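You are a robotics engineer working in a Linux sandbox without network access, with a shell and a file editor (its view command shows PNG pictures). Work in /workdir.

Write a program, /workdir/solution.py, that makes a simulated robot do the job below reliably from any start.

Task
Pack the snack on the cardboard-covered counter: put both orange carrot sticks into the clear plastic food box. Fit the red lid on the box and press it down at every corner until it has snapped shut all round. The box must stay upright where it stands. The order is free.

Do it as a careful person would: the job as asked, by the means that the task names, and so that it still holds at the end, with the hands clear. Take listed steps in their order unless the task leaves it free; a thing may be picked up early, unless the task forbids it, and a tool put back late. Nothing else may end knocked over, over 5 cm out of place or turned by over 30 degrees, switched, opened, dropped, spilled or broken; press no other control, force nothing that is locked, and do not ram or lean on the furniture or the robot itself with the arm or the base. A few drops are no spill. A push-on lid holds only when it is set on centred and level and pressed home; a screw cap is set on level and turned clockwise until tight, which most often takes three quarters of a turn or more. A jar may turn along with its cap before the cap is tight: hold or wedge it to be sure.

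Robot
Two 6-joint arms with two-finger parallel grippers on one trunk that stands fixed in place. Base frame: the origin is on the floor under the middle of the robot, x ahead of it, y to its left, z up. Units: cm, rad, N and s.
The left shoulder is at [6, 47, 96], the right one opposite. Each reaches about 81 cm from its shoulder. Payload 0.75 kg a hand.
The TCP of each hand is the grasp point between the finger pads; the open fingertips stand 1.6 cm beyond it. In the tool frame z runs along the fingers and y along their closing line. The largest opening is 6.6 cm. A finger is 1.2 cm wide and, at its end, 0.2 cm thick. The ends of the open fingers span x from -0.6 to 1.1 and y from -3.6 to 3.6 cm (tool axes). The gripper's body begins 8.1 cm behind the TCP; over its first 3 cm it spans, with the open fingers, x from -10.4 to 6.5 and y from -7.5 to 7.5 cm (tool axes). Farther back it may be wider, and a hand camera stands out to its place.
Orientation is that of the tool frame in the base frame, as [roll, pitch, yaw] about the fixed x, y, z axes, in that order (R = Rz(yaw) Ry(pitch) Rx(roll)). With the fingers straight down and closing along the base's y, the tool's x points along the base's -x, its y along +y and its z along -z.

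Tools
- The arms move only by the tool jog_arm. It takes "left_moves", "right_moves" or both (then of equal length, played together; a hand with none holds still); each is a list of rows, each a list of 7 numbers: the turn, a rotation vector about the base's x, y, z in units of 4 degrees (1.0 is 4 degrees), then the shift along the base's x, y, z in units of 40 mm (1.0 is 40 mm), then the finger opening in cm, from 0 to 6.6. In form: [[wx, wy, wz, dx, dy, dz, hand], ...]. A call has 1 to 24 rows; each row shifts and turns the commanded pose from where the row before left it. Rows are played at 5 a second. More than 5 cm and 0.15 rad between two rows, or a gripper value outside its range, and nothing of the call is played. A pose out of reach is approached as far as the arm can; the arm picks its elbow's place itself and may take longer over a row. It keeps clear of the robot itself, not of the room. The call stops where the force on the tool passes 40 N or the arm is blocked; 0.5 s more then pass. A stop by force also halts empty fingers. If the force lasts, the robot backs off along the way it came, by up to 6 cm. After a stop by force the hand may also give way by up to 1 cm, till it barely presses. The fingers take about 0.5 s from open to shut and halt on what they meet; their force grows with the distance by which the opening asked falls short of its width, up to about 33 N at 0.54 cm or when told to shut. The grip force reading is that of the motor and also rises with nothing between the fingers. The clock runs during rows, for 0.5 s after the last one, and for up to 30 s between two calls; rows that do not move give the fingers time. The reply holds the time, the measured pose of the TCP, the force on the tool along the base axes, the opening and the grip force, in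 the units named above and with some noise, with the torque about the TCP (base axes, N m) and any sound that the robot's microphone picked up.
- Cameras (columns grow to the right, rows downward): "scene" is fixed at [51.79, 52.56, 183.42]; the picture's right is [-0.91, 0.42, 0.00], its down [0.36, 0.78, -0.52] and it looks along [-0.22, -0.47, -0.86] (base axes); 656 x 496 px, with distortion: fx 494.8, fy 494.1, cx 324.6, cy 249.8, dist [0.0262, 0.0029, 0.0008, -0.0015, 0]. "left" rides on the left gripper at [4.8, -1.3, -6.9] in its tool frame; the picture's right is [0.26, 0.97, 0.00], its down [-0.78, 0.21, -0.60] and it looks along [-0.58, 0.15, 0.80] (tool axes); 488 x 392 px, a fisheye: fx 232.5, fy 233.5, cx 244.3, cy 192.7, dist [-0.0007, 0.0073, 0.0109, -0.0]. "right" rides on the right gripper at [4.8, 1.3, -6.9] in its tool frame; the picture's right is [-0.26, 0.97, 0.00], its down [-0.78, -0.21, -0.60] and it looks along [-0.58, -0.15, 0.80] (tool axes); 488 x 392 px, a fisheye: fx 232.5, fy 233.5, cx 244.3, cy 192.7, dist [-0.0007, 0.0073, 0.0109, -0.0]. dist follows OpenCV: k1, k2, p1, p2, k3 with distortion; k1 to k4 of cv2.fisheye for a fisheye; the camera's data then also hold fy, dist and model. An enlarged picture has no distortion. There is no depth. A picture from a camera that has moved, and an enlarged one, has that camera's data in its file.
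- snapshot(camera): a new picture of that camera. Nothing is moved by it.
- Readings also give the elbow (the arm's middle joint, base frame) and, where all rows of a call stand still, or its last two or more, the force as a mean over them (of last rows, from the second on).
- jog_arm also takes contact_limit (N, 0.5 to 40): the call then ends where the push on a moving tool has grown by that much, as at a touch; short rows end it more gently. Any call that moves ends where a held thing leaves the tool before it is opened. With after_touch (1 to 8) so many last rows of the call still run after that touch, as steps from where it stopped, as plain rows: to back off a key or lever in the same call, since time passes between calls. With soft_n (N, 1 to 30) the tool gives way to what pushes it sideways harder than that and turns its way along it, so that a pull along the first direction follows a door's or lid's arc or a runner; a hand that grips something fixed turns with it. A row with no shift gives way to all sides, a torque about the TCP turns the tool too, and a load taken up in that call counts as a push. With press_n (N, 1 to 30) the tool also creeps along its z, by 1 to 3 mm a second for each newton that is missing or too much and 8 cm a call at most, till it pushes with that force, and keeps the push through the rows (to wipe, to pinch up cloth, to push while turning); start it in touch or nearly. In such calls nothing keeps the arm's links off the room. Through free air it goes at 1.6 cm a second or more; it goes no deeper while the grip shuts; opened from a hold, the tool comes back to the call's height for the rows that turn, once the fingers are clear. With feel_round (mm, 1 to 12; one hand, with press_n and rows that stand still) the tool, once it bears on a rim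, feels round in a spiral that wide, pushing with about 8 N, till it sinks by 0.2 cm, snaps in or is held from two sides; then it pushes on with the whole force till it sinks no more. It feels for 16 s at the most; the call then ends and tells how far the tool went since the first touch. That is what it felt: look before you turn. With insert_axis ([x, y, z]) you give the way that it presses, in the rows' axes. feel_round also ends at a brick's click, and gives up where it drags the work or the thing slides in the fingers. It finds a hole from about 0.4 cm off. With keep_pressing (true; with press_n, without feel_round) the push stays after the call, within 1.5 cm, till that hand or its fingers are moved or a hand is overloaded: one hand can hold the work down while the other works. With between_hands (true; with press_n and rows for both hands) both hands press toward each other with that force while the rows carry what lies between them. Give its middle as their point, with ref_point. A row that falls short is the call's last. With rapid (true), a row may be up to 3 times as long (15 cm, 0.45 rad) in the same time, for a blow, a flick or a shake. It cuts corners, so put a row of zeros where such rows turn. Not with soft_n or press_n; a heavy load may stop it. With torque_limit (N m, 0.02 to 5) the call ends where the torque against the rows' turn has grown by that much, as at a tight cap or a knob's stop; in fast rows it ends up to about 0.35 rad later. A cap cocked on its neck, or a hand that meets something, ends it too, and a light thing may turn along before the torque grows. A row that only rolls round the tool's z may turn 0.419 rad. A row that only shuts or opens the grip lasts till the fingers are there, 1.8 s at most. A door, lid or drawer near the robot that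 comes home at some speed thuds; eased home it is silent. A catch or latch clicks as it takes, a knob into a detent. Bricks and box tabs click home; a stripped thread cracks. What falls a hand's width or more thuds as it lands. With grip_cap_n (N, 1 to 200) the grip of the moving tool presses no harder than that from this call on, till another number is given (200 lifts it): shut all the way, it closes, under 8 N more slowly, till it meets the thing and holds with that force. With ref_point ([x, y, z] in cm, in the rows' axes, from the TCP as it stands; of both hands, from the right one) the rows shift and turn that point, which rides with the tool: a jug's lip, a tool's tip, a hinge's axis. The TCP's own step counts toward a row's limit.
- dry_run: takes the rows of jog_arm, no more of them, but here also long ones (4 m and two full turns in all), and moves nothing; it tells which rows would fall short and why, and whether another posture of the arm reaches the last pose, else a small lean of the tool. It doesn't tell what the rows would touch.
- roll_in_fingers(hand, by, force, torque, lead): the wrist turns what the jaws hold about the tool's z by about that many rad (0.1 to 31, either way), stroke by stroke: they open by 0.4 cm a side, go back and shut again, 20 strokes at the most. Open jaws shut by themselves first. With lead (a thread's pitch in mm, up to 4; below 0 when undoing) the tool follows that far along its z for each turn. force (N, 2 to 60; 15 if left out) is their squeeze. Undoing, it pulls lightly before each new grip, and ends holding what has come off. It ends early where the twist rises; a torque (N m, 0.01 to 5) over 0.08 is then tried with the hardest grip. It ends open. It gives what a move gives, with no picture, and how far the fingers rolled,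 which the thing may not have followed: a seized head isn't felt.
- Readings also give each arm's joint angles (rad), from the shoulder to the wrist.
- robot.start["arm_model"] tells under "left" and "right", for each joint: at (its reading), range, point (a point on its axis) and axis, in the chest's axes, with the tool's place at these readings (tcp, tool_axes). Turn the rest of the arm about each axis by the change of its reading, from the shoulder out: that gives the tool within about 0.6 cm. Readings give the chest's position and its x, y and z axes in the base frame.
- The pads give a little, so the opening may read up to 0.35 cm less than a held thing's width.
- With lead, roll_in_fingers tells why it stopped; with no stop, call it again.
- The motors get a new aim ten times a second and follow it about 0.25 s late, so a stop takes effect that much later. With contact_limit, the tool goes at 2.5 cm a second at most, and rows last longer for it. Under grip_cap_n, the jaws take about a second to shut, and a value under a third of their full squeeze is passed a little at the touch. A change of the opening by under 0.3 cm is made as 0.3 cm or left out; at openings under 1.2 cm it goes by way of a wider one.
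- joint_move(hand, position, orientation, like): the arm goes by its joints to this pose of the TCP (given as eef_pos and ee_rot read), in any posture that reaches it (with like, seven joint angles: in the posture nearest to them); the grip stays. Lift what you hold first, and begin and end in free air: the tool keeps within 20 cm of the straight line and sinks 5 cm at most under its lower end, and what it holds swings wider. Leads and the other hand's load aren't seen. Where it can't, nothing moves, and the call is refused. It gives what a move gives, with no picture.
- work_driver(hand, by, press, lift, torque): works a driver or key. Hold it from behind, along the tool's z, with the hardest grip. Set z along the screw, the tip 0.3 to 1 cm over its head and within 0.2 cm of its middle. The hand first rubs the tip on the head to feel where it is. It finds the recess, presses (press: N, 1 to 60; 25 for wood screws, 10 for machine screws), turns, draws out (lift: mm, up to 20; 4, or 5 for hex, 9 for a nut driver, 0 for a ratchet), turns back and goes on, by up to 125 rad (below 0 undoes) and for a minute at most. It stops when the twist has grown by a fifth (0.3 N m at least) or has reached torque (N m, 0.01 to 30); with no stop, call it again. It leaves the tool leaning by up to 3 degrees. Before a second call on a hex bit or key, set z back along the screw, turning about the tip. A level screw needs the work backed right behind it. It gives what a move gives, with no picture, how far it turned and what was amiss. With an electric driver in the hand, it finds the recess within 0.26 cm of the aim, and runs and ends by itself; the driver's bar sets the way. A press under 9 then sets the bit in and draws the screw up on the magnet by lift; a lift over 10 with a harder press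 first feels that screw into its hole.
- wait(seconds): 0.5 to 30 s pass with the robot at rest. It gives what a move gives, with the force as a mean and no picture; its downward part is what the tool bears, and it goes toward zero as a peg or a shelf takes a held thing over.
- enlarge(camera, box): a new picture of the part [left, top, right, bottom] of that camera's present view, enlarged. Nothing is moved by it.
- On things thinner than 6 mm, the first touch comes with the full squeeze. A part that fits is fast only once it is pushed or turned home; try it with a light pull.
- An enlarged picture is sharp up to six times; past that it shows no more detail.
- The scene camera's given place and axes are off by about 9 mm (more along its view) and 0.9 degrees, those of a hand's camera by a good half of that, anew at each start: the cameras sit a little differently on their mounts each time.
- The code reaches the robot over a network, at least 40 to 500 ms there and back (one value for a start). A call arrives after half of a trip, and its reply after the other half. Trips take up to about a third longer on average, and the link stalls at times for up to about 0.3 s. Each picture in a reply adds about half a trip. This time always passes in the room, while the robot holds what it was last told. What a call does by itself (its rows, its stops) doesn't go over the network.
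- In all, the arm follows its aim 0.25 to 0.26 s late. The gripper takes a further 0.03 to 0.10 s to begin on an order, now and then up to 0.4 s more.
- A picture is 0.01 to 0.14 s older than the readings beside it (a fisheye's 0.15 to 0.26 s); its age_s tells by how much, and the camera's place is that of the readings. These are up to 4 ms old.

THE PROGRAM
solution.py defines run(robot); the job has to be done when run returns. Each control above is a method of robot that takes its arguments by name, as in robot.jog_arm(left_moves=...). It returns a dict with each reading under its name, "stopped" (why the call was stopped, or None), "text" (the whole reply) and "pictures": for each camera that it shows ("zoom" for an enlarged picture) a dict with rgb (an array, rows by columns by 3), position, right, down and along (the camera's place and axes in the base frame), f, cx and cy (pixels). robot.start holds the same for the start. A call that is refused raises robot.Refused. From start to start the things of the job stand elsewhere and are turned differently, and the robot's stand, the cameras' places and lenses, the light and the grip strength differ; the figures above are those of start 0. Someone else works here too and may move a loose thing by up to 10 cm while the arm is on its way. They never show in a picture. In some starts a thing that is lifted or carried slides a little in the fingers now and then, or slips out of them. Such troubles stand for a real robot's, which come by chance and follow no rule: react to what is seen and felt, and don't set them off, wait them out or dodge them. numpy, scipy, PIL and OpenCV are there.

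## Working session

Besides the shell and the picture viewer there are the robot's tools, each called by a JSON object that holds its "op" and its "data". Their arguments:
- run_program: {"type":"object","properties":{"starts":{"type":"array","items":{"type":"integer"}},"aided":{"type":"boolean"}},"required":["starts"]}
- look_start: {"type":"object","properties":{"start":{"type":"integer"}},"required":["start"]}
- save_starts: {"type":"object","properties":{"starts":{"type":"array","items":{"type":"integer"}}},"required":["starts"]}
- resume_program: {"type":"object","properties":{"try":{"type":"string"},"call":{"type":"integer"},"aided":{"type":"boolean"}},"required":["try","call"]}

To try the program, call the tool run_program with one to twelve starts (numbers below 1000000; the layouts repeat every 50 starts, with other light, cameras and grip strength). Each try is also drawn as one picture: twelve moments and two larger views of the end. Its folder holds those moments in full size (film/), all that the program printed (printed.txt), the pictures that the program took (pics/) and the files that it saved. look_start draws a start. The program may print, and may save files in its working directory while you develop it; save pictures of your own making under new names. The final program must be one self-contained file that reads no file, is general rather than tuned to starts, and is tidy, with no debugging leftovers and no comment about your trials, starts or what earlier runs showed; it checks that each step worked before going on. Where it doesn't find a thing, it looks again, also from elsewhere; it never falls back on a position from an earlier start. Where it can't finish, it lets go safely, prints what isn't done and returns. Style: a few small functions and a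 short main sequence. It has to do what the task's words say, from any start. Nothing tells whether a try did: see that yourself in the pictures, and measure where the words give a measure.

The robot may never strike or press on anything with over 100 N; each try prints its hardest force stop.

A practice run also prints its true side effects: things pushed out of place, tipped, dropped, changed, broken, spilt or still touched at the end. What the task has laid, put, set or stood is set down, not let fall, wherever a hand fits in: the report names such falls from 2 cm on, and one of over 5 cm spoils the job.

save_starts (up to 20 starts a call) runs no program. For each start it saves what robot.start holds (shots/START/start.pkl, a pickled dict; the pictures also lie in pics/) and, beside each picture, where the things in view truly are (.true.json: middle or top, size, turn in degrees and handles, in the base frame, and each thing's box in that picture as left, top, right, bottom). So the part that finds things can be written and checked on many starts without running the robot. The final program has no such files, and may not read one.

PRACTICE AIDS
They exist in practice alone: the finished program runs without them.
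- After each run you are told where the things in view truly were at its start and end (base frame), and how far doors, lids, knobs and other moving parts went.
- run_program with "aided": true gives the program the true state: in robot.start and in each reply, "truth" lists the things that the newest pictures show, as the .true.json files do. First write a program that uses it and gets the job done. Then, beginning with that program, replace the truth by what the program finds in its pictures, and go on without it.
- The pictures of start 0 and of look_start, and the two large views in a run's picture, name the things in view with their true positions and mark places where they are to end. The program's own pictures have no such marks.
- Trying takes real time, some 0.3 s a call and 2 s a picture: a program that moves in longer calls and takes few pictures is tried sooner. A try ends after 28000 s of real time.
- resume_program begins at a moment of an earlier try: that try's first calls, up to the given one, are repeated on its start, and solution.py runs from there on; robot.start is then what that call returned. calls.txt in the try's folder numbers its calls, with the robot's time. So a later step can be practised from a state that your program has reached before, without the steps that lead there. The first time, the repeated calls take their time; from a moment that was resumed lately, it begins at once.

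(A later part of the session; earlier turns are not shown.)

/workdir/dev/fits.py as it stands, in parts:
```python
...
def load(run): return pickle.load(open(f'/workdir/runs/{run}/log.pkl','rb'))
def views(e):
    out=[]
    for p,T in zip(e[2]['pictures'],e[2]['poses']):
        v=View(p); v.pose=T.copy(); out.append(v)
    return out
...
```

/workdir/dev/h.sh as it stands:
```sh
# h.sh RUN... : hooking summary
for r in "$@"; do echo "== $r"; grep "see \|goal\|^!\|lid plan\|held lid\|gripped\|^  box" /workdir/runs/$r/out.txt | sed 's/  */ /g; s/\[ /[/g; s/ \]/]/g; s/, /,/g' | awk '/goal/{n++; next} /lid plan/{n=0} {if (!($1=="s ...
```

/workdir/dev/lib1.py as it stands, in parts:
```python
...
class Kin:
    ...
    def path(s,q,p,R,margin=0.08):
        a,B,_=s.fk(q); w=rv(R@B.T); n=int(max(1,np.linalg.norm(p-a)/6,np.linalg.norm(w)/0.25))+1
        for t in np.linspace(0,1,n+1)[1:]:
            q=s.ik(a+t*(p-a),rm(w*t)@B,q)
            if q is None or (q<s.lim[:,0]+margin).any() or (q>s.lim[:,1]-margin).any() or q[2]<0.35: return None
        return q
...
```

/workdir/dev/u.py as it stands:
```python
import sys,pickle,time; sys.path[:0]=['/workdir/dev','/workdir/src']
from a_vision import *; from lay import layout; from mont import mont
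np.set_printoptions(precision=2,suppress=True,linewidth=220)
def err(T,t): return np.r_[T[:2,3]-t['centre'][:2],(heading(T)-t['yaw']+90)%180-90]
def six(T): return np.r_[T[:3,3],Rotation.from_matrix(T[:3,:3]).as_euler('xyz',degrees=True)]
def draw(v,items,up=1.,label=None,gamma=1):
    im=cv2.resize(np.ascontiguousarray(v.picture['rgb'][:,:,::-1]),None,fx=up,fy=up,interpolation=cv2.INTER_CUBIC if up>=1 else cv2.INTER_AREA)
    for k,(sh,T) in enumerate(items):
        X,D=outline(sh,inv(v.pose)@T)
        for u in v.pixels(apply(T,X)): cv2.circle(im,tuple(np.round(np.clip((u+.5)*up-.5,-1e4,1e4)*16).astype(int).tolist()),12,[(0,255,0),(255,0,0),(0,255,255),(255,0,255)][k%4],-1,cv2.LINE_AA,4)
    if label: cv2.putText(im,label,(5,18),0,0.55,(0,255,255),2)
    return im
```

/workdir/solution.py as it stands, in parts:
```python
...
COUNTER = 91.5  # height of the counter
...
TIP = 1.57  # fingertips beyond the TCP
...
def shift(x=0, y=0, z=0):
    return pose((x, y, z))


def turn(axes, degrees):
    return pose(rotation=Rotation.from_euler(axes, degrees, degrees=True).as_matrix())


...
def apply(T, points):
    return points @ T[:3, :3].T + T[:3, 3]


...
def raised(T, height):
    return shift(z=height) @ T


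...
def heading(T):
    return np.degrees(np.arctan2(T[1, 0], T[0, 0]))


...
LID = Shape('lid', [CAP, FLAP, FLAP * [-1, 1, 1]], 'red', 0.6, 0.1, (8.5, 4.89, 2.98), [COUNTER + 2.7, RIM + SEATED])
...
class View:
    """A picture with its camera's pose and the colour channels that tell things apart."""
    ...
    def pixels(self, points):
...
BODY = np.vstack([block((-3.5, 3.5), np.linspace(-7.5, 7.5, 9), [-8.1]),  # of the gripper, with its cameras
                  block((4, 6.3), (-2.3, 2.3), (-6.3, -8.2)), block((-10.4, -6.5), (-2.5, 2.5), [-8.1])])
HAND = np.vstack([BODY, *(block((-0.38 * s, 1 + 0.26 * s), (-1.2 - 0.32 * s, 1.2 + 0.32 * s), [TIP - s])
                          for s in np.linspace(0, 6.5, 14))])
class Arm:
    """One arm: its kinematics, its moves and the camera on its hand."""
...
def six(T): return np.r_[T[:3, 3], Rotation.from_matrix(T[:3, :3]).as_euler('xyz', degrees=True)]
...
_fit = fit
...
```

```bash
cd /workdir; cat dev/calls.py; for a in "102 29 33" "102 130 136" "105 28 32" "107 30 36" "107 66 70" "118 29 35"; do set -- $a; echo == $1; python3 dev/calls.py 037_start$1 $2 $3 right | cut -c1-220; done
```

```text
from fits import *
L=[e for e in load(sys.argv[1]) if e[0]=='call']; a,b=int(sys.argv[2]),int(sys.argv[3]); sides=sys.argv[4:] or ['left']
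for i in range(a,min(b+1,len(L))):
    _,name,k,r=L[i]
    if 'left_eef_pos' not in r: print(i,name); continue
    n=len(k.get('left_moves',k.get('right_moves',[])))
    print(i,name[:3],n,r['t'],*[f"{s[0]} {np.array(r[s+'_eef_pos'])} {np.array(r[s+'_joint angles'])[[0,1,3,4,5,6]]} F{np.array(r[s+'_force']).round()} o{r[s+'_opening']}" for s in sides],[' '.join(map(str,(t['name'][:1],*t['centre'],int(t['yaw']),t['tilt']))) for t in r.get('truth',[]) if t['name'] in ('food box','lid')] if len(sys.argv)<6 else '',r['stopped'] or '')
== 102
29 jog 2 68.3 r [ 30.96 -25.64  94.46] [ 1.17 -0.18  2.5  -1.31  0.85  0.47] F[ 1. -2.  5.] o3.21 ['f 47.1 -8.4 94.5 79 0', 'l 36.0 -27.0 93.3 -90 0'] 
30 jog 2 69.7 r [ 30.93 -25.67  94.46] [ 1.17 -0.19  2.51 -1.32  0.85  0.48] F[ 6. 12. -3.] o3.21 ['f 47.1 -8.4 94.5 79 0', 'l 36.0 -27.0 93.3 -90 0'] 
31 jog 3 71.5 r [ 30.88 -25.75  94.44] [ 1.17 -0.19  2.51 -1.33  0.85  0.48] F[ 6. 11. -1.] o1.92 ['f 47.1 -8.4 94.5 79 0', 'l 36.1 -27.0 93.4 -90 2'] 
32 jog 4 73.3 r [ 30.93 -25.59  98.29] [ 1.17 -0.29  2.44 -1.19  0.9   0.26] F[  1.  -1. -11.] o1.92 ['f 47.1 -8.4 94.5 79 0', 'l 36.1 -26.8 97.1 -90 2'] 
33 jog 3 75.6 r [ 31.01 -25.56 104.08] [ 1.17 -0.39  2.31 -1.04  1.    0.02] F[1. 1. 1.] o0.0 ['f 47.1 -8.4 94.5 79 0', 'l 42.3 -26.6 92.3 -90 180'] stopped in row 3 (right hand): the held thing left the tool; the comman
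== 102
130 jog 2 287.4 r [ 32.21 -25.25  94.34] [ 1.12 -0.15  2.48 -1.34  0.81  0.46] F[-4. -6. -0.] o3.21 ['f 47.1 -8.4 94.5 79 0', 'l 37.3 -26.6 93.3 -90 0'] 
131 jog 2 288.8 r [ 32.18 -25.39  94.34] [ 1.12 -0.15  2.47 -1.32  0.83  0.46] F[  1.  -2. -10.] o3.21 ['f 47.1 -8.4 94.5 79 0', 'l 37.3 -26.6 93.3 -90 0'] 
132 jog 2 290.1 r [ 32.32 -25.21  94.61] [ 1.12 -0.15  2.47 -1.34  0.83  0.47] F[ 4. 10. -3.] o3.21 ['f 47.1 -8.4 94.5 79 0', 'l 37.3 -26.6 93.3 -90 0'] 
133 jog 3 291.9 r [ 32.32 -25.22  94.62] [ 1.12 -0.15  2.47 -1.34  0.83  0.47] F[ 4. 10.  1.] o1.92 ['f 47.1 -8.4 94.5 79 0', 'l 37.6 -26.6 93.5 -91 3'] 
134 jog 4 293.7 r [ 32.31 -25.14  98.3 ] [ 1.12 -0.25  2.4  -1.2   0.87  0.27] F[  3.  -1. -10.] o1.56 ['f 47.1 -8.4 94.5 79 0', 'l 37.8 -26.5 94.8 -91 28'] 
135 jog 14 297.5 r [ 32.35 -25.06  98.47] [ 1.12 -0.25  2.4  -1.2   0.87  0.26] F[ 1.  1. -8.] o1.56 ['f 47.1 -8.4 94.5 79 0', 'l 37.9 -26.4 94.9 -91 28'] 
136 jog 3 299.6 r [ 32.35 -25.14  96.5 ] [ 1.12 -0.21  2.44 -1.28  0.84  0.39] F[ 1. -0.  0.] o0.0 ['f 47.1 -8.4 94.5 79 0', 'l 37.9 -26.6 93.3 -93 0'] stopped in row 3 (right hand): the held thing left the tool; the com
== 105
28 jog 2 54.8 r [ 31.31 -25.59  93.73] [ 1.15 -0.12  2.42 -1.16  0.9   0.48] F[-6. -9.  3.] o3.2 ['f 45.4 -2.3 94.5 67 0', 'l 36.0 -22.0 93.3 -90 0'] 
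29 jog 2 55.8 r [ 31.48 -25.63  93.58] [ 1.14 -0.12  2.42 -1.17  0.9   0.49] F[0. 1. 5.] o3.2 ['f 45.4 -2.3 94.5 67 0', 'l 36.0 -22.0 93.3 -90 0'] 
30 jog 3 57.2 r [ 31.53 -25.62  93.56] [ 1.14 -0.12  2.42 -1.18  0.9   0.49] F[ 0. -1.  5.] o1.91 ['f 45.4 -2.3 94.5 67 0', 'l 36.1 -22.0 93.4 -90 1'] 
31 jog 4 58.6 r [ 31.57 -25.47  97.32] [ 1.15 -0.2   2.35 -1.06  0.97  0.31] F[  2.   1. -10.] o1.91 ['f 45.4 -2.3 94.5 67 0', 'l 36.3 -22.0 97.3 -90 1'] 
32 jog 4 60.9 r [ 31.69 -25.41 104.05] [ 1.14 -0.3   2.2  -0.94  1.11  0.06] F[-2.  1.  1.] o0.0 ['f 45.4 -2.3 94.5 67 0', 'l 34.2 -24.6 93.3 -103 0'] stopped in row 4 (right hand): the held thing left the tool; the comm
== 107
30 snapshot
31 jog 2 65.9 r [ 30.25 -20.74  94.01] [ 1.26 -0.04  2.36 -1.26  0.91  0.51] F[ -5. -10.   2.] o3.2 ['f 37.6 -0.3 94.5 92 0', 'l 36.0 -22.0 93.3 -90 0'] 
32 jog 2 67.0 r [ 30.32 -20.67  93.99] [ 1.26 -0.04  2.36 -1.26  0.91  0.52] F[1. 1. 6.] o3.2 ['f 37.6 -0.3 94.5 92 0', 'l 36.0 -22.0 93.3 -90 0'] 
33 jog 3 68.5 r [ 30.36 -20.66  93.95] [ 1.26 -0.04  2.36 -1.27  0.91  0.52] F[-1. -4.  6.] o1.93 ['f 37.6 -0.3 94.5 92 0', 'l 36.2 -22.0 93.4 -90 1'] 
34 jog 4 69.9 r [ 30.34 -20.57  97.65] [ 1.26 -0.13  2.3  -1.16  0.96  0.35] F[ 1.  2. -4.] o1.58 ['f 37.6 -0.3 94.5 92 0', 'l 36.4 -22.0 94.6 -90 28'] 
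35 jog 21 74.8 r [ 30.34 -20.49  97.82] [ 1.26 -0.13  2.29 -1.16  0.96  0.35] F[ 2.  2. -2.] o1.58 ['f 37.6 -0.3 94.5 92 0', 'l 36.4 -21.9 94.7 -90 28'] 
36 jog 3 76.6 r [ 30.36 -20.72  95.77] [ 1.25 -0.09  2.34 -1.22  0.92  0.44] F[0. 0. 0.] o0.0 ['f 37.6 -0.3 94.5 92 0', 'l 37.0 -22.1 93.3 -89 0'] stopped in row 3 (right hand): the held thing left the tool; the commande
== 107
66 jog 2 130.1 r [ 31.3  -20.85  93.86] [ 1.22 -0.04  2.36 -1.29  0.87  0.5 ] F[ 2.  4. -9.] o3.2 ['f 37.6 -0.3 94.5 92 0', 'l 37.0 -22.1 93.3 -89 0'] 
67 jog 3 131.8 r [ 31.3  -20.83  93.91] [ 1.22 -0.04  2.36 -1.29  0.87  0.5 ] F[ 1.  1. -2.] o1.93 ['f 37.6 -0.3 94.5 92 0', 'l 37.1 -22.1 93.4 -89 1'] 
68 jog 4 133.3 r [ 31.26 -20.84  97.69] [ 1.22 -0.13  2.3  -1.17  0.92  0.32] F[ 2.  2. -9.] o1.93 ['f 37.6 -0.3 94.5 92 0', 'l 37.0 -22.2 97.0 -90 2'] 
69 jog 4 134.7 r [ 31.23 -20.64 104.18] [ 1.22 -0.24  2.16 -1.03  1.03  0.06] F[ 1.  2. -9.] o1.93 ['f 37.6 -0.3 94.5 92 0', 'l 36.9 -22.0 103.3 -89 2'] 
70 jog 8 137.2 r [ 32.78  -3.23 105.18] [ 1.29  0.28  1.45 -0.84  1.17 -0.05] F[ 2. 11.  4.] o0.0 ['f 37.6 -0.3 94.5 93 0', 'l 36.2 -12.4 96.2 -98 20'] stopped in row 7 (right hand): the held thing left the tool; the com
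== 118
29 jog 2 57.5 r [ 24.77 -20.76  93.79] [ 1.45 -0.09  2.4  -1.14  1.02  0.56] F[0. 2. 4.] o3.19 ['f 33.5 -3.0 94.5 139 0', 'l 31.0 -22.0 93.3 -90 0'] 
30 jog 2 58.5 r [ 24.78 -20.63  93.86] [ 1.45 -0.09  2.4  -1.13  1.02  0.55] F[ 0. -2. -8.] o3.19 ['f 33.5 -3.0 94.5 139 0', 'l 31.0 -22.0 93.3 -90 0'] 
31 jog 2 59.5 r [ 24.75 -20.58  93.85] [ 1.45 -0.09  2.4  -1.13  1.02  0.55] F[ 2. 14. -4.] o3.19 ['f 33.5 -3.0 94.5 139 0', 'l 31.0 -22.0 93.3 -90 0'] 
32 jog 3 61.0 r [ 24.74 -20.59  93.85] [ 1.45 -0.09  2.4  -1.13  1.02  0.55] F[ 1. 10. -0.] o1.93 ['f 33.5 -3.0 94.5 139 0', 'l 31.0 -22.0 93.4 -90 0'] 
33 jog 4 62.4 r [ 24.64 -20.6   97.6 ] [ 1.45 -0.17  2.33 -1.05  1.09  0.4 ] F[  2.   1. -11.] o1.62 ['f 33.5 -3.0 94.5 139 0', 'l 31.1 -22.0 94.9 -90 24'] 
34 jog 21 67.3 r [ 24.62 -20.53  97.8 ] [ 1.45 -0.18  2.33 -1.04  1.1   0.4 ] F[ 2.  4. -9.] o1.62 ['f 33.5 -3.0 94.5 139 0', 'l 31.1 -21.9 95.0 -90 24'] 
35 jog 3 69.1 r [ 24.75 -20.52  95.51] [ 1.45 -0.13  2.37 -1.1   1.05  0.48] F[-2. -4. -2.] o0.0 ['f 33.5 -3.0 94.5 139 0', 'l 31.8 -21.9 93.3 -90 0'] stopped in row 3 (right hand): the held thing left the tool; the comm
```

```bash
cd /workdir; python3 - <<'E'
import pickle,glob,numpy as np
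for r in sorted(glob.glob('runs/025*')+glob.glob('runs/026*')+glob.glob('runs/029*')+glob.glob('runs/037*')):
    L=[e for e in pickle.load(open(r+'/log.pkl','rb')) if e[0]=='call']
    out=[]
    for i,e in enumerate(L):
        k=e[2]
        if e[1]=='jog_arm' and 'right_moves' in k and k['right_moves'][0][6]==0 and not np.any(k['right_moves']) and 1.7<e[3]['right_opening']<2.2 and 'press_n' not in k:
            s=[(x[3]['right_opening'],x[3]['right_finger_force']) for x in L[i:i+5] if 'right_opening' in x[3]]
            out.append(' '.join('%.2f/%.0f'%t for t in s))
    print(r[5:],' || '.join(out))
E
```

```text
025_start0 1.92/34 1.92/33 1.92/33 1.92/34
025_start1 1.93/30 1.93/30 1.93/30 1.93/30
025_start16 1.93/22 1.93/22 1.93/22 1.93/22
025_start20 1.92/32 1.92/32 1.92/32 1.92/32
025_start27 1.97/22 1.95/22 1.95/22 1.95/22
025_start33 1.93/33 1.93/33 1.93/33 1.93/33
025_start8 1.94/33 1.94/32 1.94/33 1.94/33
025_start9 1.92/33 1.92/32 1.92/33 1.92/32
026_start52 1.96/32 1.93/33 1.93/34 1.93/33
026_start53 1.94/23 1.94/23 1.94/23 1.94/23 || 1.94/23 1.94/23 1.94/23 1.94/22 || 1.95/23 1.94/23 1.94/23 1.94/23
026_start54 1.93/21 1.93/21 1.93/21 1.93/21
026_start56 1.95/25 1.95/25 1.95/25 1.95/25
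026_start57 
026_start60 1.92/32 1.92/33 1.92/33 1.92/33 || 1.92/33 1.92/33 1.92/32 1.92/33 || 1.92/34 1.92/33 1.92/33 1.92/34 || 1.92/33 2.01/2 1.56/33 1.56/33 || 1.92/33 1.92/32 1.92/33 1.92/33
026_start61 
026_start62 
026_start63 1.94/33 1.94/33 1.94/33 1.94/33
026_start64 1.94/26 1.94/26 1.94/26 1.94/26
029_start53 1.94/23 1.94/23 1.94/23 1.94/24
029_start57 1.91/28 1.91/28 0.00/21 0.00/22 6.59/0 || 1.93/28 1.93/28 1.93/28 1.93/28
029_start60 1.92/33 1.92/33 1.92/33 1.89/33
029_start61 1.92/34 1.92/33 1.92/33 1.92/33
029_start62 1.92/29 1.92/28 1.92/29 1.92/30
029_start63 1.90/33 1.90/33 1.90/33 1.90/32 || 1.92/33 1.92/33 1.92/33 1.92/33 1.90/34
029_start65 1.92/31 1.92/31 1.92/31 1.92/31 || 1.92/31 1.92/31 1.92/31 1.92/31 1.92/31 || 1.92/31 1.92/31 1.92/31 1.92/31
029_start67 1.95/21 1.95/21 1.95/21 1.95/21
037_start102 1.92/33 1.92/33 0.00/26 0.00/27 6.60/0 || 1.92/33 1.56/33 1.56/33 0.00/26 0.00/26 || 1.92/33 1.92/33 1.92/33 1.92/33
037_start103 1.94/33 1.94/33 1.94/33 1.94/33
037_start105 1.91/32 1.91/33 0.00/25 0.00/25 6.60/0 || 1.91/32 1.91/32 1.91/32 1.91/32
037_start107 1.93/34 1.58/32 1.58/33 0.00/26 0.00/25 || 1.93/33 1.93/33 1.93/33 0.00/26 0.00/26 || 1.93/33 1.93/32 1.93/33 1.93/33
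037_start113 1.95/22 1.95/21 1.95/21 1.95/21
037_start115 1.92/33 1.92/33 1.92/33 1.92/33
037_start118 1.93/27 1.62/27 1.62/27 0.00/21 0.00/21 || 1.92/27 1.92/27 1.92/27 1.92/27 || 1.92/27 1.92/27 1.92/27 1.91/27
037_start121 1.93/27 1.92/27 1.90/27 1.90/27
```

```bash
cd /workdir; sh dev/h.sh 037_start118 037_start105 037_start115 037_start103; python3 dev/calls.py 037_start118 66 92 right | cut -c1-210
```

```text
== 037_start118
  lid plan 0 0 180 [180,180] True
  gripped 1.93 93.85 [(31.0,-22.0,93.4,-90.0,0)]
 ! the lid is not held properly 33 62.4
 ! the right arm was stopped: stopped in row 3 (right hand): the held thing left the tool; the commanded pose is now the measured 
  lid plan 0 0 180 [180,180] True
  gripped 1.92 93.91 [(32.0,-21.9,93.4,-90.0,1)]
0  see [0.97 0.84 5.14 -13.03 5.25 -0.59] 0.94 true [-0.84 -0.86 4.9] -1 tilt 14 68
  box [-0. 0.01 0. 0.02 -0.05 0.05] 0.79
3  see [-0.22 0.79 3.02 -10.17 6.52 -1.19] 0.93 true [-0.19 -0.7 2.9] -1 tilt 13 81
4  see [-0.34 0.94 2.47 -7.86 3.02 2.02] 0.94 true [-0.15 -0.77 2.4] 0 tilt 9 84
5  see [-0.57 -0.39 2.28 -6.18 4.2 3.61] 0.92 true [-0.13 -0.34 1.8] -2 tilt 8 87
 ! the lid has caught on the box 87 142.6
  lid plan 0 0 180 [180,180] True
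  gripped 1.92 94.05 [(32.4,-21.5,93.4,-84.0,2)]
0  see [1.42 -1.22 4.51 -17.05 5.35 0.55] 0.97 true [-1.42 1.44 4.1] 0 tilt 18 128
  box [0. -0. -0. 0.02 -0.03 0.03] 0.76
3  see [0.39 0.77 2.99 -9.77 4.36 -0.93] 0.87 true [-0.33 -0.74 2.8] -1 tilt 11 149
4  see [-0.12 1.06 2.56 -9.06 -0.79 -0.23] 0.86 true [0.07 -0.94 2.2] 0 tilt 10 152
5  see [-0.44 -0.31 1.82 -9.78 -0.19 1.24] 0.94 true [0.11 -0.16 1.5] 0 tilt 10 155
5  see [-0.25 -1.64 1.11 0.43 0.28 1.01] 0.99 true [0. 0. 0.9] 0 tilt 0 158
 ! snapped True true [0. 0. 0.7] 0 tilt 0
 ! end 173 279.7
== 037_start105
  lid plan 0 2 180 [180,180] True
  gripped 1.91 93.56 [(36.1,-22.0,93.4,-90.0,1)]
 ! the right arm was stopped: stopped in row 4 (right hand): the held thing left the tool; the commanded pose is now the measured 
  lid plan 0 2 180 [180,180] True
  gripped 1.91 93.69 [(34.3,-24.6,93.4,-103.0,0)]
0  see [0.76 0.24 7.98 -7.1 7.02 0.51] 0.90 true [-0.5 -0.1 7.8] 1 tilt 10 66
  box [-0. -0.03 0.01 -0.04 0. -0.36] 0.87
3  see [-0.06 0.76 2.97 -9.93 5.04 -0.23] 0.94 true [0.01 -0.54 2.8] 0 tilt 11 84
4  see [-0.43 0.78 1.98 -9.53 0.13 0.98] 0.91 true [-0.05 -0.67 1.8] 0 tilt 9 87
5  see [-0.44 -0.31 2.06 -9.34 0.12 0.98] 0.92 true [-0.06 -0.13 1.9] 0 tilt 9 90
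5  see [-0.39 -0.38 1.46 -6.64 1.45 0.88] 0.98 true [-0.06 -0.13 1.3] 0 tilt 7 93
5  see [-0.41 -0.76 1.35 -2.94 2.94 0.68] 0.91 true [-0.09 -0.04 1.2] 0 tilt 4 105
 ! rubbed [-0.41 -0.76 1.35 -2.94 2.94 0.68] true [-0.09 -0.04 1.2] 0 tilt 4 [(44.8,-1.4,94.5,68.0,0)]
5  see [-1.01 -1.14 1.06 -0.16 0.06 1.1] 0.89 true [0.06 0.13 0.9] 0 tilt 0 117
 ! rubbed [-1.01 -1.14 1.06 -0.16 0.06 1.1] true [0.06 0.13 0.9] 0 tilt 0 [(44.8,-1.0,94.5,68.0,0)]
 ! snapped True true [0.06 0.13 0.9] 0 tilt 0
 ! end 122 186.7
== 037_start115
  lid plan 0 0 180 [180,180] True
  gripped 1.92 93.64 [(31.1,-22.0,93.4,-90.0,1)]
0  see [-0.22 -1.05 7.25 -10.91 9.36 0.89] 0.89 true [0.48 1.35 7.2] 1 tilt 14 37
  box [-0.02 -0.01 0. -0.01 0.01 0.09] 0.70
3  see [-0.13 0.79 2.97 -9.99 5.09 -0.03] 0.92 true [-0.06 -0.61 2.8] -1 tilt 10 49
4  see [-0.38 0.82 2.01 -9.81 0.35 0.64] 0.89 true [0.04 -0.6 1.9] -1 tilt 9 51
5  see [-0.65 -0.37 2.14 -9.28 0.52 1.24] 0.90 true [0.12 -0.29 2.] 0 tilt 9 54
5  see [-0.66 -0.48 1.42 -7.13 -0.83 1.34] 0.99 true [0.01 -0.2 1.3] 0 tilt 7 57
5  see [-0.5 -0.97 1.32 -3.52 -2.53 1.11] 0.92 true [0.1 0.01 1.2] 0 tilt 4 69
 ! rubbed [-0.5 -0.97 1.32 -3.52 -2.53 1.11] true [0.1 0.01 1.2] 0 tilt 4 [(41.0,1.7,94.5,86.0,0)]
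5  see [0.19 -1.6 0.93 -0.73 0.18 1.15] 0.83 true [0. 0. 0.9] 0 tilt 0 81
 ! rubbed [0.19 -1.6 0.93 -0.73 0.18 1.15] true [0. 0. 0.9] 0 tilt 0 [(40.4,1.3,94.5,86.0,0)]
 ! snapped True true [0. 0. 0.9] 0 tilt 0
 ! end 86 143.9
== 037_start103
  lid plan 0 0 180 [180,180] True
  gripped 1.94 93.63 [(41.1,-22.0,93.4,-90.0,1)]
0  see [0.64 0.16 6.14 -9.31 1.13 0.01] 0.86 true [0.45 0.29 6.1] 0 tilt 10 37
  box [-0.01 0.03 0. 0.01 -0.05 -0.02] 0.73
3  see [-0.07 0.88 2.97 -10.16 4.6 -0.12] 0.91 true [0.07 0.8 3.1] -1 tilt 12 48
4  see [-0.74 0.82 2.15 -10.01 0.11 0.89] 0.94 true [0.01 0.86 2.2] -1 tilt 11 51
5  see [-0.54 -0.42 1.96 -9.58 0.09 0.88] 0.90 true [0.03 0.22 2.1] 0 tilt 11 54
5  see [-0.59 -0.76 0.83 0.92 -0.23 0.85] 0.98 true [0. 0. 0.9] 0 tilt 0 57
 ! snapped True true [0. 0. 0.9] 0 tilt 0
 ! end 72 115.4
66 jog 4 122.4 r [ 25.64 -20.27 104.63] [ 1.41 -0.28  2.17 -0.96  1.2   0.13] F[ 1.  2. -8.] o1.92 ['f 33.5 -3.0 94.5 139 0', 'l 31.7 -21.7 103.6 -90 2'] 
67 jog 8 124.7 r [ 30.39  -5.91 104.19] [ 1.07 -0.05  1.9  -0.18  0.48 -1.22] F[-2.  2.  6.] o1.92 ['f 33.5 -3.0 94.5 139 0', 'l 34.7 -3.0 101.7 -42 14'] 
68 enlarge
69 jog 3 126.3 r [ 30.25  -5.83 103.  ] [ 1.08 -0.05  1.97 -0.25  0.38 -1.15] F[10. 13.  0.] o1.92 ['f 33.5 -3.0 94.5 139 0', 'l 34.6 -2.8 100.7 -42 12'] 
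70 jog 2 127.3 r [ 30.05  -5.76 103.27] [ 1.09 -0.05  1.97 -0.3   0.38 -1.1 ] F[ 3.  2. -9.] o1.92 ['f 33.5 -3.0 94.5 139 0', 'l 34.5 -2.8 101.0 -42 11'] 
71 jog 2 128.4 r [ 29.97  -5.63 103.4 ] [ 1.09 -0.05  1.97 -0.27  0.38 -1.13] F[ 2.  7. -5.] o1.92 ['f 33.5 -3.0 94.5 139 0', 'l 34.4 -2.6 101.1 -41 11'] 
72 jog 2 129.4 r [ 30.17  -5.78 103.51] [ 1.08 -0.06  1.97 -0.28  0.38 -1.13] F[ 1.  1. -9.] o1.92 ['f 33.5 -3.0 94.5 139 0', 'l 34.6 -2.8 101.3 -41 11'] 
73 enlarge
74 jog 4 131.1 r [ 30.06  -5.83 102.13] [ 1.08 -0.04  2.   -0.31  0.34 -1.09] F[0. 1. 7.] o1.92 ['f 33.5 -3.0 94.5 139 0', 'l 34.5 -2.9 99.9 -42 11'] 
75 jog 2 132.2 r [ 29.95  -5.8  101.88] [ 1.09 -0.04  2.   -0.33  0.33 -1.08] F[ 2. -0.  6.] o1.92 ['f 33.5 -3.0 94.5 139 0', 'l 34.4 -2.8 99.6 -41 11'] 
76 jog 2 133.2 r [ 29.88  -5.76 101.7 ] [ 1.09 -0.04  2.   -0.31  0.34 -1.09] F[ -6. -12.  -4.] o1.92 ['f 33.5 -3.0 94.5 139 0', 'l 34.3 -2.8 99.4 -41 12'] 
77 jog 2 134.3 r [ 29.84  -5.73 101.7 ] [ 1.08 -0.04  2.   -0.28  0.34 -1.13] F[ -8. -11.  -2.] o1.92 ['f 33.5 -3.0 94.5 139 0', 'l 34.2 -2.7 99.4 -41 12'] 
78 enlarge
79 jog 2 135.6 r [ 29.56  -5.29 102.  ] [ 1.1  -0.03  1.99 -0.36  0.34 -1.03] F[ -4. -14.  -3.] o1.92 ['f 33.4 -2.9 94.5 139 0', 'l 34.1 -2.3 99.8 -42 11'] 
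80 jog 2 136.7 r [ 29.19  -5.18 101.89] [ 1.11 -0.03  1.99 -0.34  0.35 -1.02] F[ 7. 10. -2.] o1.92 ['f 33.1 -2.7 94.5 139 0', 'l 33.7 -2.3 99.6 -42 13'] 
81 enlarge
82 jog 6 138.8 r [ 29.2   -5.16 101.2 ] [ 1.15 -0.02  2.   -0.57  0.36 -0.86] F[ 0. -7.  3.] o1.93 ['f 33.1 -2.7 94.6 139 0', 'l 34.0 -2.3 99.2 -41 9'] 
83 jog 2 139.8 r [ 29.14  -4.98 101.07] [ 1.15 -0.01  1.99 -0.56  0.36 -0.89] F[ -2. -10.   3.] o1.93 ['f 33.2 -2.5 94.6 141 1', 'l 33.8 -2.0 99.1 -39 9'] 
84 enlarge
85 jog 4 141.5 r [ 28.21  -5.62 100.93] [ 1.19 -0.03  2.01 -0.66  0.43 -0.79] F[ 8. 13.  1.] o1.93 ['f 32.6 -2.9 94.6 145 0', 'l 32.9 -2.7 99.1 -38 7'] 
86 jog 2 142.6 r [ 28.06  -5.79 100.66] [ 1.19 -0.03  2.01 -0.66  0.44 -0.78] F[ 1. -1.  4.] o1.93 ['f 32.4 -3.1 94.5 145 0', 'l 32.7 -2.9 98.8 -38 8'] 
87 enlarge
88 jog 21 147.8 r [ 27.95  -5.87 100.13] [ 1.19 -0.02  2.02 -0.66  0.44 -0.78] F[ 0. -1.  4.] o1.93 ['f 32.4 -3.1 94.5 145 0', 'l 32.6 -3.0 98.2 -37 8'] 
89 jog 3 149.0 r [ 27.84  -5.74 104.24] [ 1.19 -0.07  1.92 -0.51  0.56 -0.97] F[ 0.  2. -9.] o1.92 ['f 32.2 -3.1 94.5 144 0', 'l 32.2 -2.7 102.3 -36 8'] 
90 jog 10 151.7 r [ 25.65 -20.86  96.58] [ 1.42 -0.15  2.36 -1.1   1.06  0.45] F[-1.  1.  6.] o1.92 ['f 32.2 -3.1 94.5 144 0', 'l 32.0 -21.9 96.1 -84 5'] 
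91 jog 3 152.9 r [ 25.67 -20.62  95.37] [ 1.42 -0.12  2.37 -1.12  1.02  0.48] F[-2.  1.  6.] o1.92 ['f 32.2 -3.1 94.5 144 0', 'l 32.1 -21.6 94.8 -84 5'] 
92 jog 12 155.9 r [ 25.76 -20.67  94.59] [ 1.41 -0.1   2.39 -1.15  1.    0.51] F[-1. -1.  7.] o1.92 ['f 32.2 -3.1 94.5 144 0', 'l 32.2 -21.6 94.1 -84 5'] 
```

View /workdir/runs/037_start102/film.png

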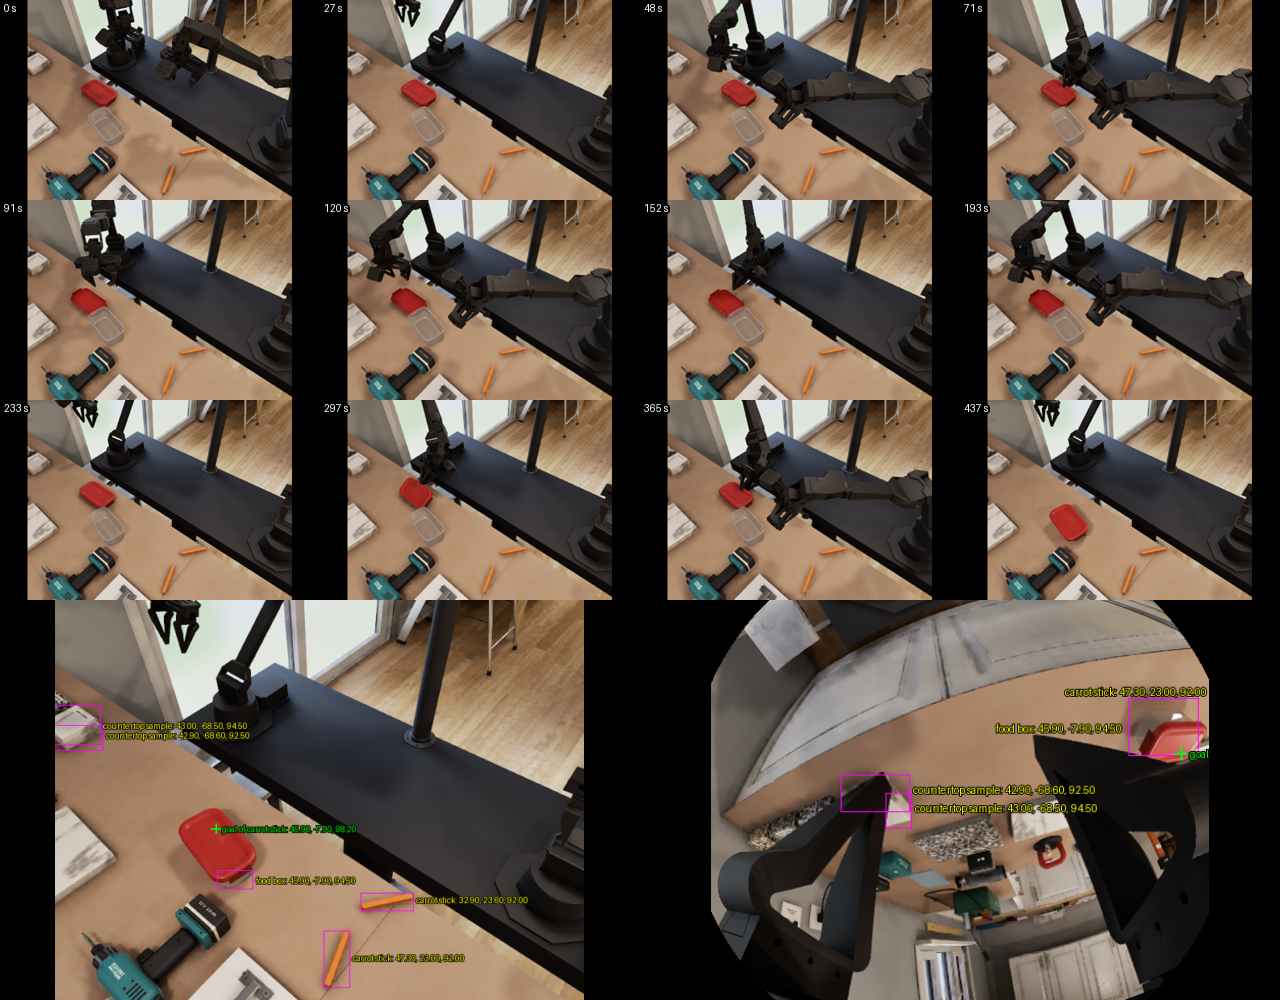

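```bash
cd /workdir; cat dev/fits.py; cat > dev/t61.py <<'E'
import sys; sys.path.insert(0,'/workdir')
from solution import *
import solution as S
L=pickle.load(open('/workdir/runs/037_start102/log.pkl','rb'))
class R: start=L[0][3]
S.SPY=type('X',(),dict(n=0,last={}))
arm=Arm(R,'right'); print(arm.limits, arm.shoulder)
n=0
for e in L:
    if e[0]=='call':
        n+=1
        if e[1]=='snapshot' and e[2]['camera']=='right' and 8<n<112:
            pass
    elif e[1]=='red' and e[2]['reach']==1.2:
        k=e[2]; v=View(k['pictures'][0]); v.pose=k['poses'][0]
        t=[(x['centre'],x['tilt']) for x in (k['truth'] or []) if x['name']=='lid']
        if e[3][1]<0.3 or k['pictures'][0].get('model')!='fisheye' or abs(k['guess'][2,3]-94.2)>.1: continue
        g=k['guess']; g2=shift(*g[:2,3],COUNTER)@turn('z',heading(g))@turn('x',180)
        T2,q2=S._fit(v,LID,g2,1.2,(2,2,2,6,6,6))
        print(k['n'],t,'up',six(e[3][0]),'%.2f'%e[3][1],'down',six(T2),'%.2f'%q2)
E
python3 dev/t61.py
```

```text
from u import *
SH={'red':LID,'pale':BOX,'orange':CARROT,'dark':FINGERS}
def load(run): return pickle.load(open(f'/workdir/runs/{run}/log.pkl','rb'))
def views(e):
    out=[]
    for p,T in zip(e[2]['pictures'],e[2]['poses']):
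        v=View(p); v.pose=T.copy(); out.append(v)
    return out
if __name__=='__main__':
    L=load(sys.argv[1]); F=[e for e in L if e[0]=='fit']
    ns=[int(a) for a in sys.argv[2].split(',')] if len(sys.argv)>2 else None
    if ns is None:
        for i,e in enumerate(F): print(i,e[1],e[2]['n'],six(e[3][0]),'%.2f'%e[3][1],e[2]['reach'])
    else:
        ims=[]
        for i in ns:
            e=F[i]
            for v in views(e):
                up=float(sys.argv[3]) if len(sys.argv)>3 else 1.3
                ims.append(draw(v,[(SH[e[1]],e[3][0])],up*488/v.picture['rgb'].shape[1],f'{i} n{e[2]["n"]} q{e[3][1]:.2f}'))
        mont(ims,int(sys.argv[4]) if len(sys.argv)>4 else 2,'/workdir/v/a.png') if False else None
        h=max(i.shape[0] for i in ims); w=max(i.shape[1] for i in ims); c=int(sys.argv[4]) if len(sys.argv)>4 else 2
        M=np.zeros((h*((len(ims)+c-1)//c),w*c,3),np.uint8)
        for k,i in enumerate(ims): M[k//c*h:k//c*h+i.shape[0],k%c*w:k%c*w+i.shape[1]]=i
        cv2.imwrite('/workdir/v/a.png',M)
[[-3.05  3.05]
 [-1.82  1.22]
 [ 0.6   3.11]
 [-3.05  3.05]
 [ 0.05  2.2 ]
 [-3.05  3.05]] [  6.   -47.    96.01]
11 [([36.0, -27.0, 93.3], 0)] up [ 35.41 -27.17  94.23   3.43   0.1   92.69] 0.89 down [ 35.36 -26.93  91.75 179.88   1.4   92.46] 0.66
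11 [([36.0, -27.0, 93.3], 0)] up [ 35.41 -27.17  94.23   3.43   0.11  92.69] 0.88 down [ 35.36 -26.93  91.75 179.93   1.43  92.45] 0.66
42 [([42.3, -26.6, 92.3], 180)] up [ 42.35 -26.54  93.98  12.79   1.37  92.36] 0.49 down [  42.1   -26.64   91.1  -177.97    0.33   92.36] 0.57
42 [([42.3, -26.6, 92.3], 180)] up [ 42.35 -26.55  93.98  12.82   1.37  92.37] 0.49 down [  42.1   -26.64   91.1  -177.93    0.29   92.36] 0.58
45 [([42.3, -26.6, 92.3], 180)] up [ 42.16 -26.74  93.21   6.49   1.    92.61] 0.57 down [  41.96  -26.69   90.93 -176.7     0.94   92.35] 0.58
45 [([42.3, -26.6, 92.3], 180)] up [ 42.15 -26.75  93.22   5.84   0.67  92.64] 0.54 down [  41.96  -26.68   90.93 -176.83    0.96   92.35] 0.59
78 [([43.5, -26.7, 92.3], 180)] up [ 42.86 -27.09  93.76  15.49   1.85  92.29] 0.54 down [  42.46  -27.19   90.98 -175.52    1.36   92.33] 0.65
78 [([43.5, -26.7, 92.3], 180)] up [ 42.85 -27.05  93.78  14.75   2.32  92.29] 0.56 down [  42.46  -27.19   90.98 -175.53    1.35   92.34] 0.65
111 [([37.3, -26.6, 93.3], 0)] up [ 36.57 -26.96  94.19   3.13   0.95  93.76] 0.89 down [ 36.53 -26.76  91.71 179.69   2.11  93.59] 0.64
111 [([37.3, -26.6, 93.3], 0)] up [ 36.57 -26.96  94.19   3.17   0.97  93.76] 0.89 down [  36.53  -26.76   91.72 -179.95    2.37   93.48] 0.64
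146 [([37.9, -26.6, 93.3], 0)] up [ 37.87 -26.61  94.23   0.55  -0.35  90.56] 0.85 down [ 37.95 -26.35  91.78 177.72   1.03  90.24] 0.61
146 [([37.9, -26.6, 93.3], 0)] up [ 37.85 -26.61  94.22   0.02  -0.36  90.56] 0.85 down [ 37.94 -26.35  91.79 177.8    1.07  90.22] 0.61
199 [([46.0, -7.8, 97.6], 0)] up [45.9  -7.58 98.38 -0.54  0.38 81.79] 0.95 down [ 46.26  -7.65  95.5  171.32   0.54  81.87] 0.74
199 [([46.0, -7.8, 97.6], 0)] up [ 44.79 -10.72  91.84   3.22  20.09 170.46] 0.34 down [  45.89  -11.06   88.78 -174.74   17.22  170.67] 0.29
```

```bash
cd /workdir; cat dev/u.py | head -40; cat > dev/t62.py <<'E'
from fits import *
import solution as S
L=load('037_start102'); ims=[]; seen=set()
for e in L:
    if e[0]=='fit' and e[1]=='red' and e[2]['reach']==1.2 and e[2]['n'] in (45,78) and e[2]['n'] not in seen and e[3][1]>.45:
        seen.add(e[2]['n']); v=views(e)[0]; g=e[2]['guess']
        T2,q2=S._fit(v,LID,shift(*g[:2,3],COUNTER)@turn('z',heading(g))@turn('x',180),1.2,(2,2,2,6,6,6))
        for it in ([],[(LID,T2)]):
            im=draw(v,it,3,''); c=(v.pixels(T2[None,:3,3])[0]*3).astype(int)
            ims.append(im[c[1]-200:c[1]+200,c[0]-300:c[0]+300])
cv2.imwrite('/workdir/v/a.png',np.vstack([np.hstack(ims[:2]),np.hstack(ims[2:])]))
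E
cd dev; python3 t62.py
```

```text
import sys,pickle,time; sys.path[:0]=['/workdir/dev','/workdir/src']
from a_vision import *; from lay import layout; from mont import mont
np.set_printoptions(precision=2,suppress=True,linewidth=220)
def err(T,t): return np.r_[T[:2,3]-t['centre'][:2],(heading(T)-t['yaw']+90)%180-90]
def six(T): return np.r_[T[:3,3],Rotation.from_matrix(T[:3,:3]).as_euler('xyz',degrees=True)]
def draw(v,items,up=1.,label=None,gamma=1):
    im=cv2.resize(np.ascontiguousarray(v.picture['rgb'][:,:,::-1]),None,fx=up,fy=up,interpolation=cv2.INTER_CUBIC if up>=1 else cv2.INTER_AREA)
    for k,(sh,T) in enumerate(items):
        X,D=outline(sh,inv(v.pose)@T)
        for u in v.pixels(apply(T,X)): cv2.circle(im,tuple(np.round(np.clip((u+.5)*up-.5,-1e4,1e4)*16).astype(int).tolist()),12,[(0,255,0),(255,0,0),(0,255,255),(255,0,255)][k%4],-1,cv2.LINE_AA,4)
    if label: cv2.putText(im,label,(5,18),0,0.55,(0,255,255),2)
    return im
```

View /workdir/v/a.png

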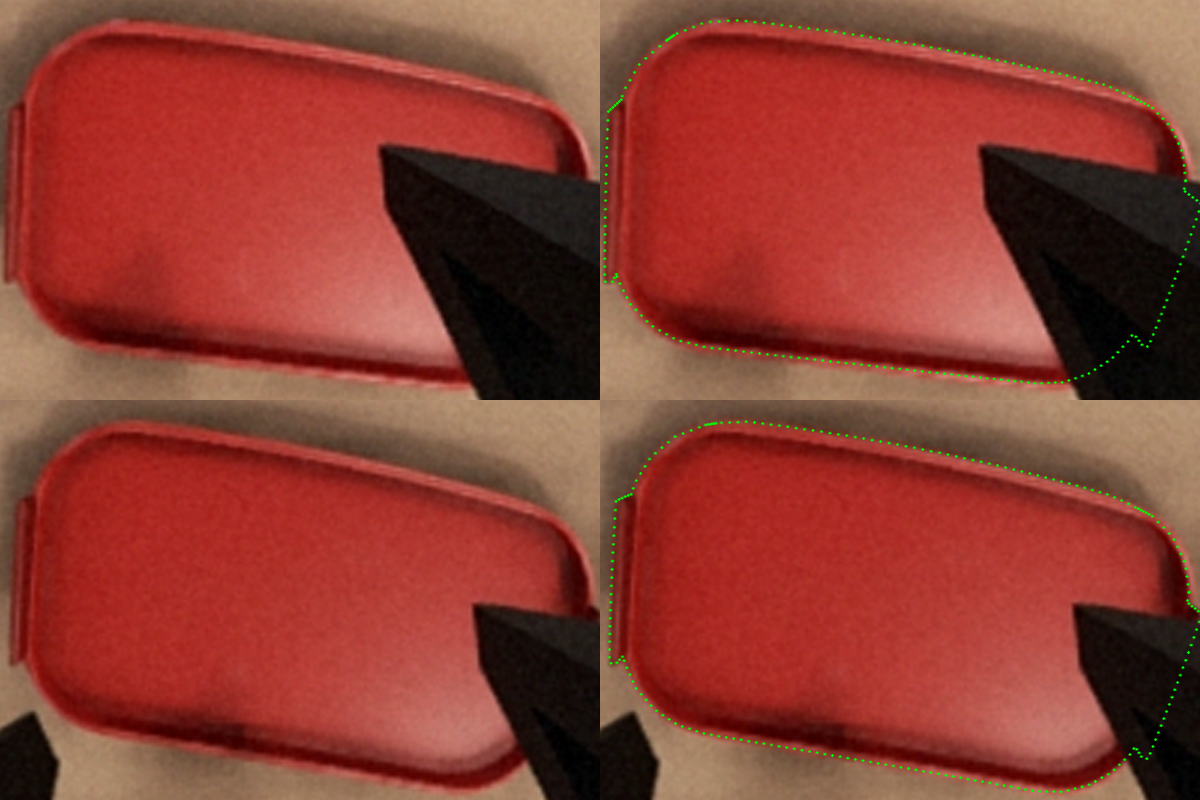

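```bash
cd /workdir; cat > dev/t63.py <<'E'
import sys; sys.path.insert(0,'/workdir')
from solution import *
import solution as S
L=pickle.load(open('/workdir/runs/037_start102/log.pkl','rb'))
class R: start=L[0][3]
S.SPY=type('X',(),dict(n=0,last={}))
arm=Arm(R,'right')
def hold_(end,side,alpha=44):
    # lid frame (z = out of its top)
    return shift(8.35*end,1.2*side,-1.7)@turn('x',alpha*side)@turn('z',90*side)@shift(-0.5,0,-TIP)
for side in (1,-1):
    h=hold_(1,side); lid=shift(40,-25,COUNTER)@turn('x',180)
    print(side,'pick body min',apply(lid@h,HAND)[:,2].min()-COUNTER, apply(lid@h,BODY)[:,2].min()-COUNTER,'tool z',(lid@h)[:3,2],'x',(lid@h)[:3,0])
    for tilt in (55,-55):
        T=turn('x',tilt); pts=apply(T,np.vstack(LID.parts)); T=raised(T,-pts[:,2].min())
        print('   tilt',tilt,'body',apply(T@h,BODY)[:,2].min(),'tool z',(T@h)[:3,2],'x',(T@h)[:3,0])
E
python3 dev/t63.py
```

```text
1 pick body min 1.352670814770505 3.3321856800030076 tool z [ 0.    0.69 -0.72] x [ 0.   -0.72 -0.69]
   tilt 55 body -4.207088042192905 tool z [ 0.   -0.99 -0.16] x [ 0.   -0.16  0.99]
   tilt -55 body -7.617161068406153 tool z [0.   0.19 0.98] x [ 0.    0.98 -0.19]
-1 pick body min 1.352670814770491 3.3321856800029934 tool z [ 0.   -0.69 -0.72] x [ 0.    0.72 -0.69]
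   tilt 55 body -7.617161068406153 tool z [ 0.   -0.19  0.98] x [ 0.   -0.98 -0.19]
   tilt -55 body -4.207088042192905 tool z [ 0.    0.99 -0.16] x [0.   0.16 0.99]
```

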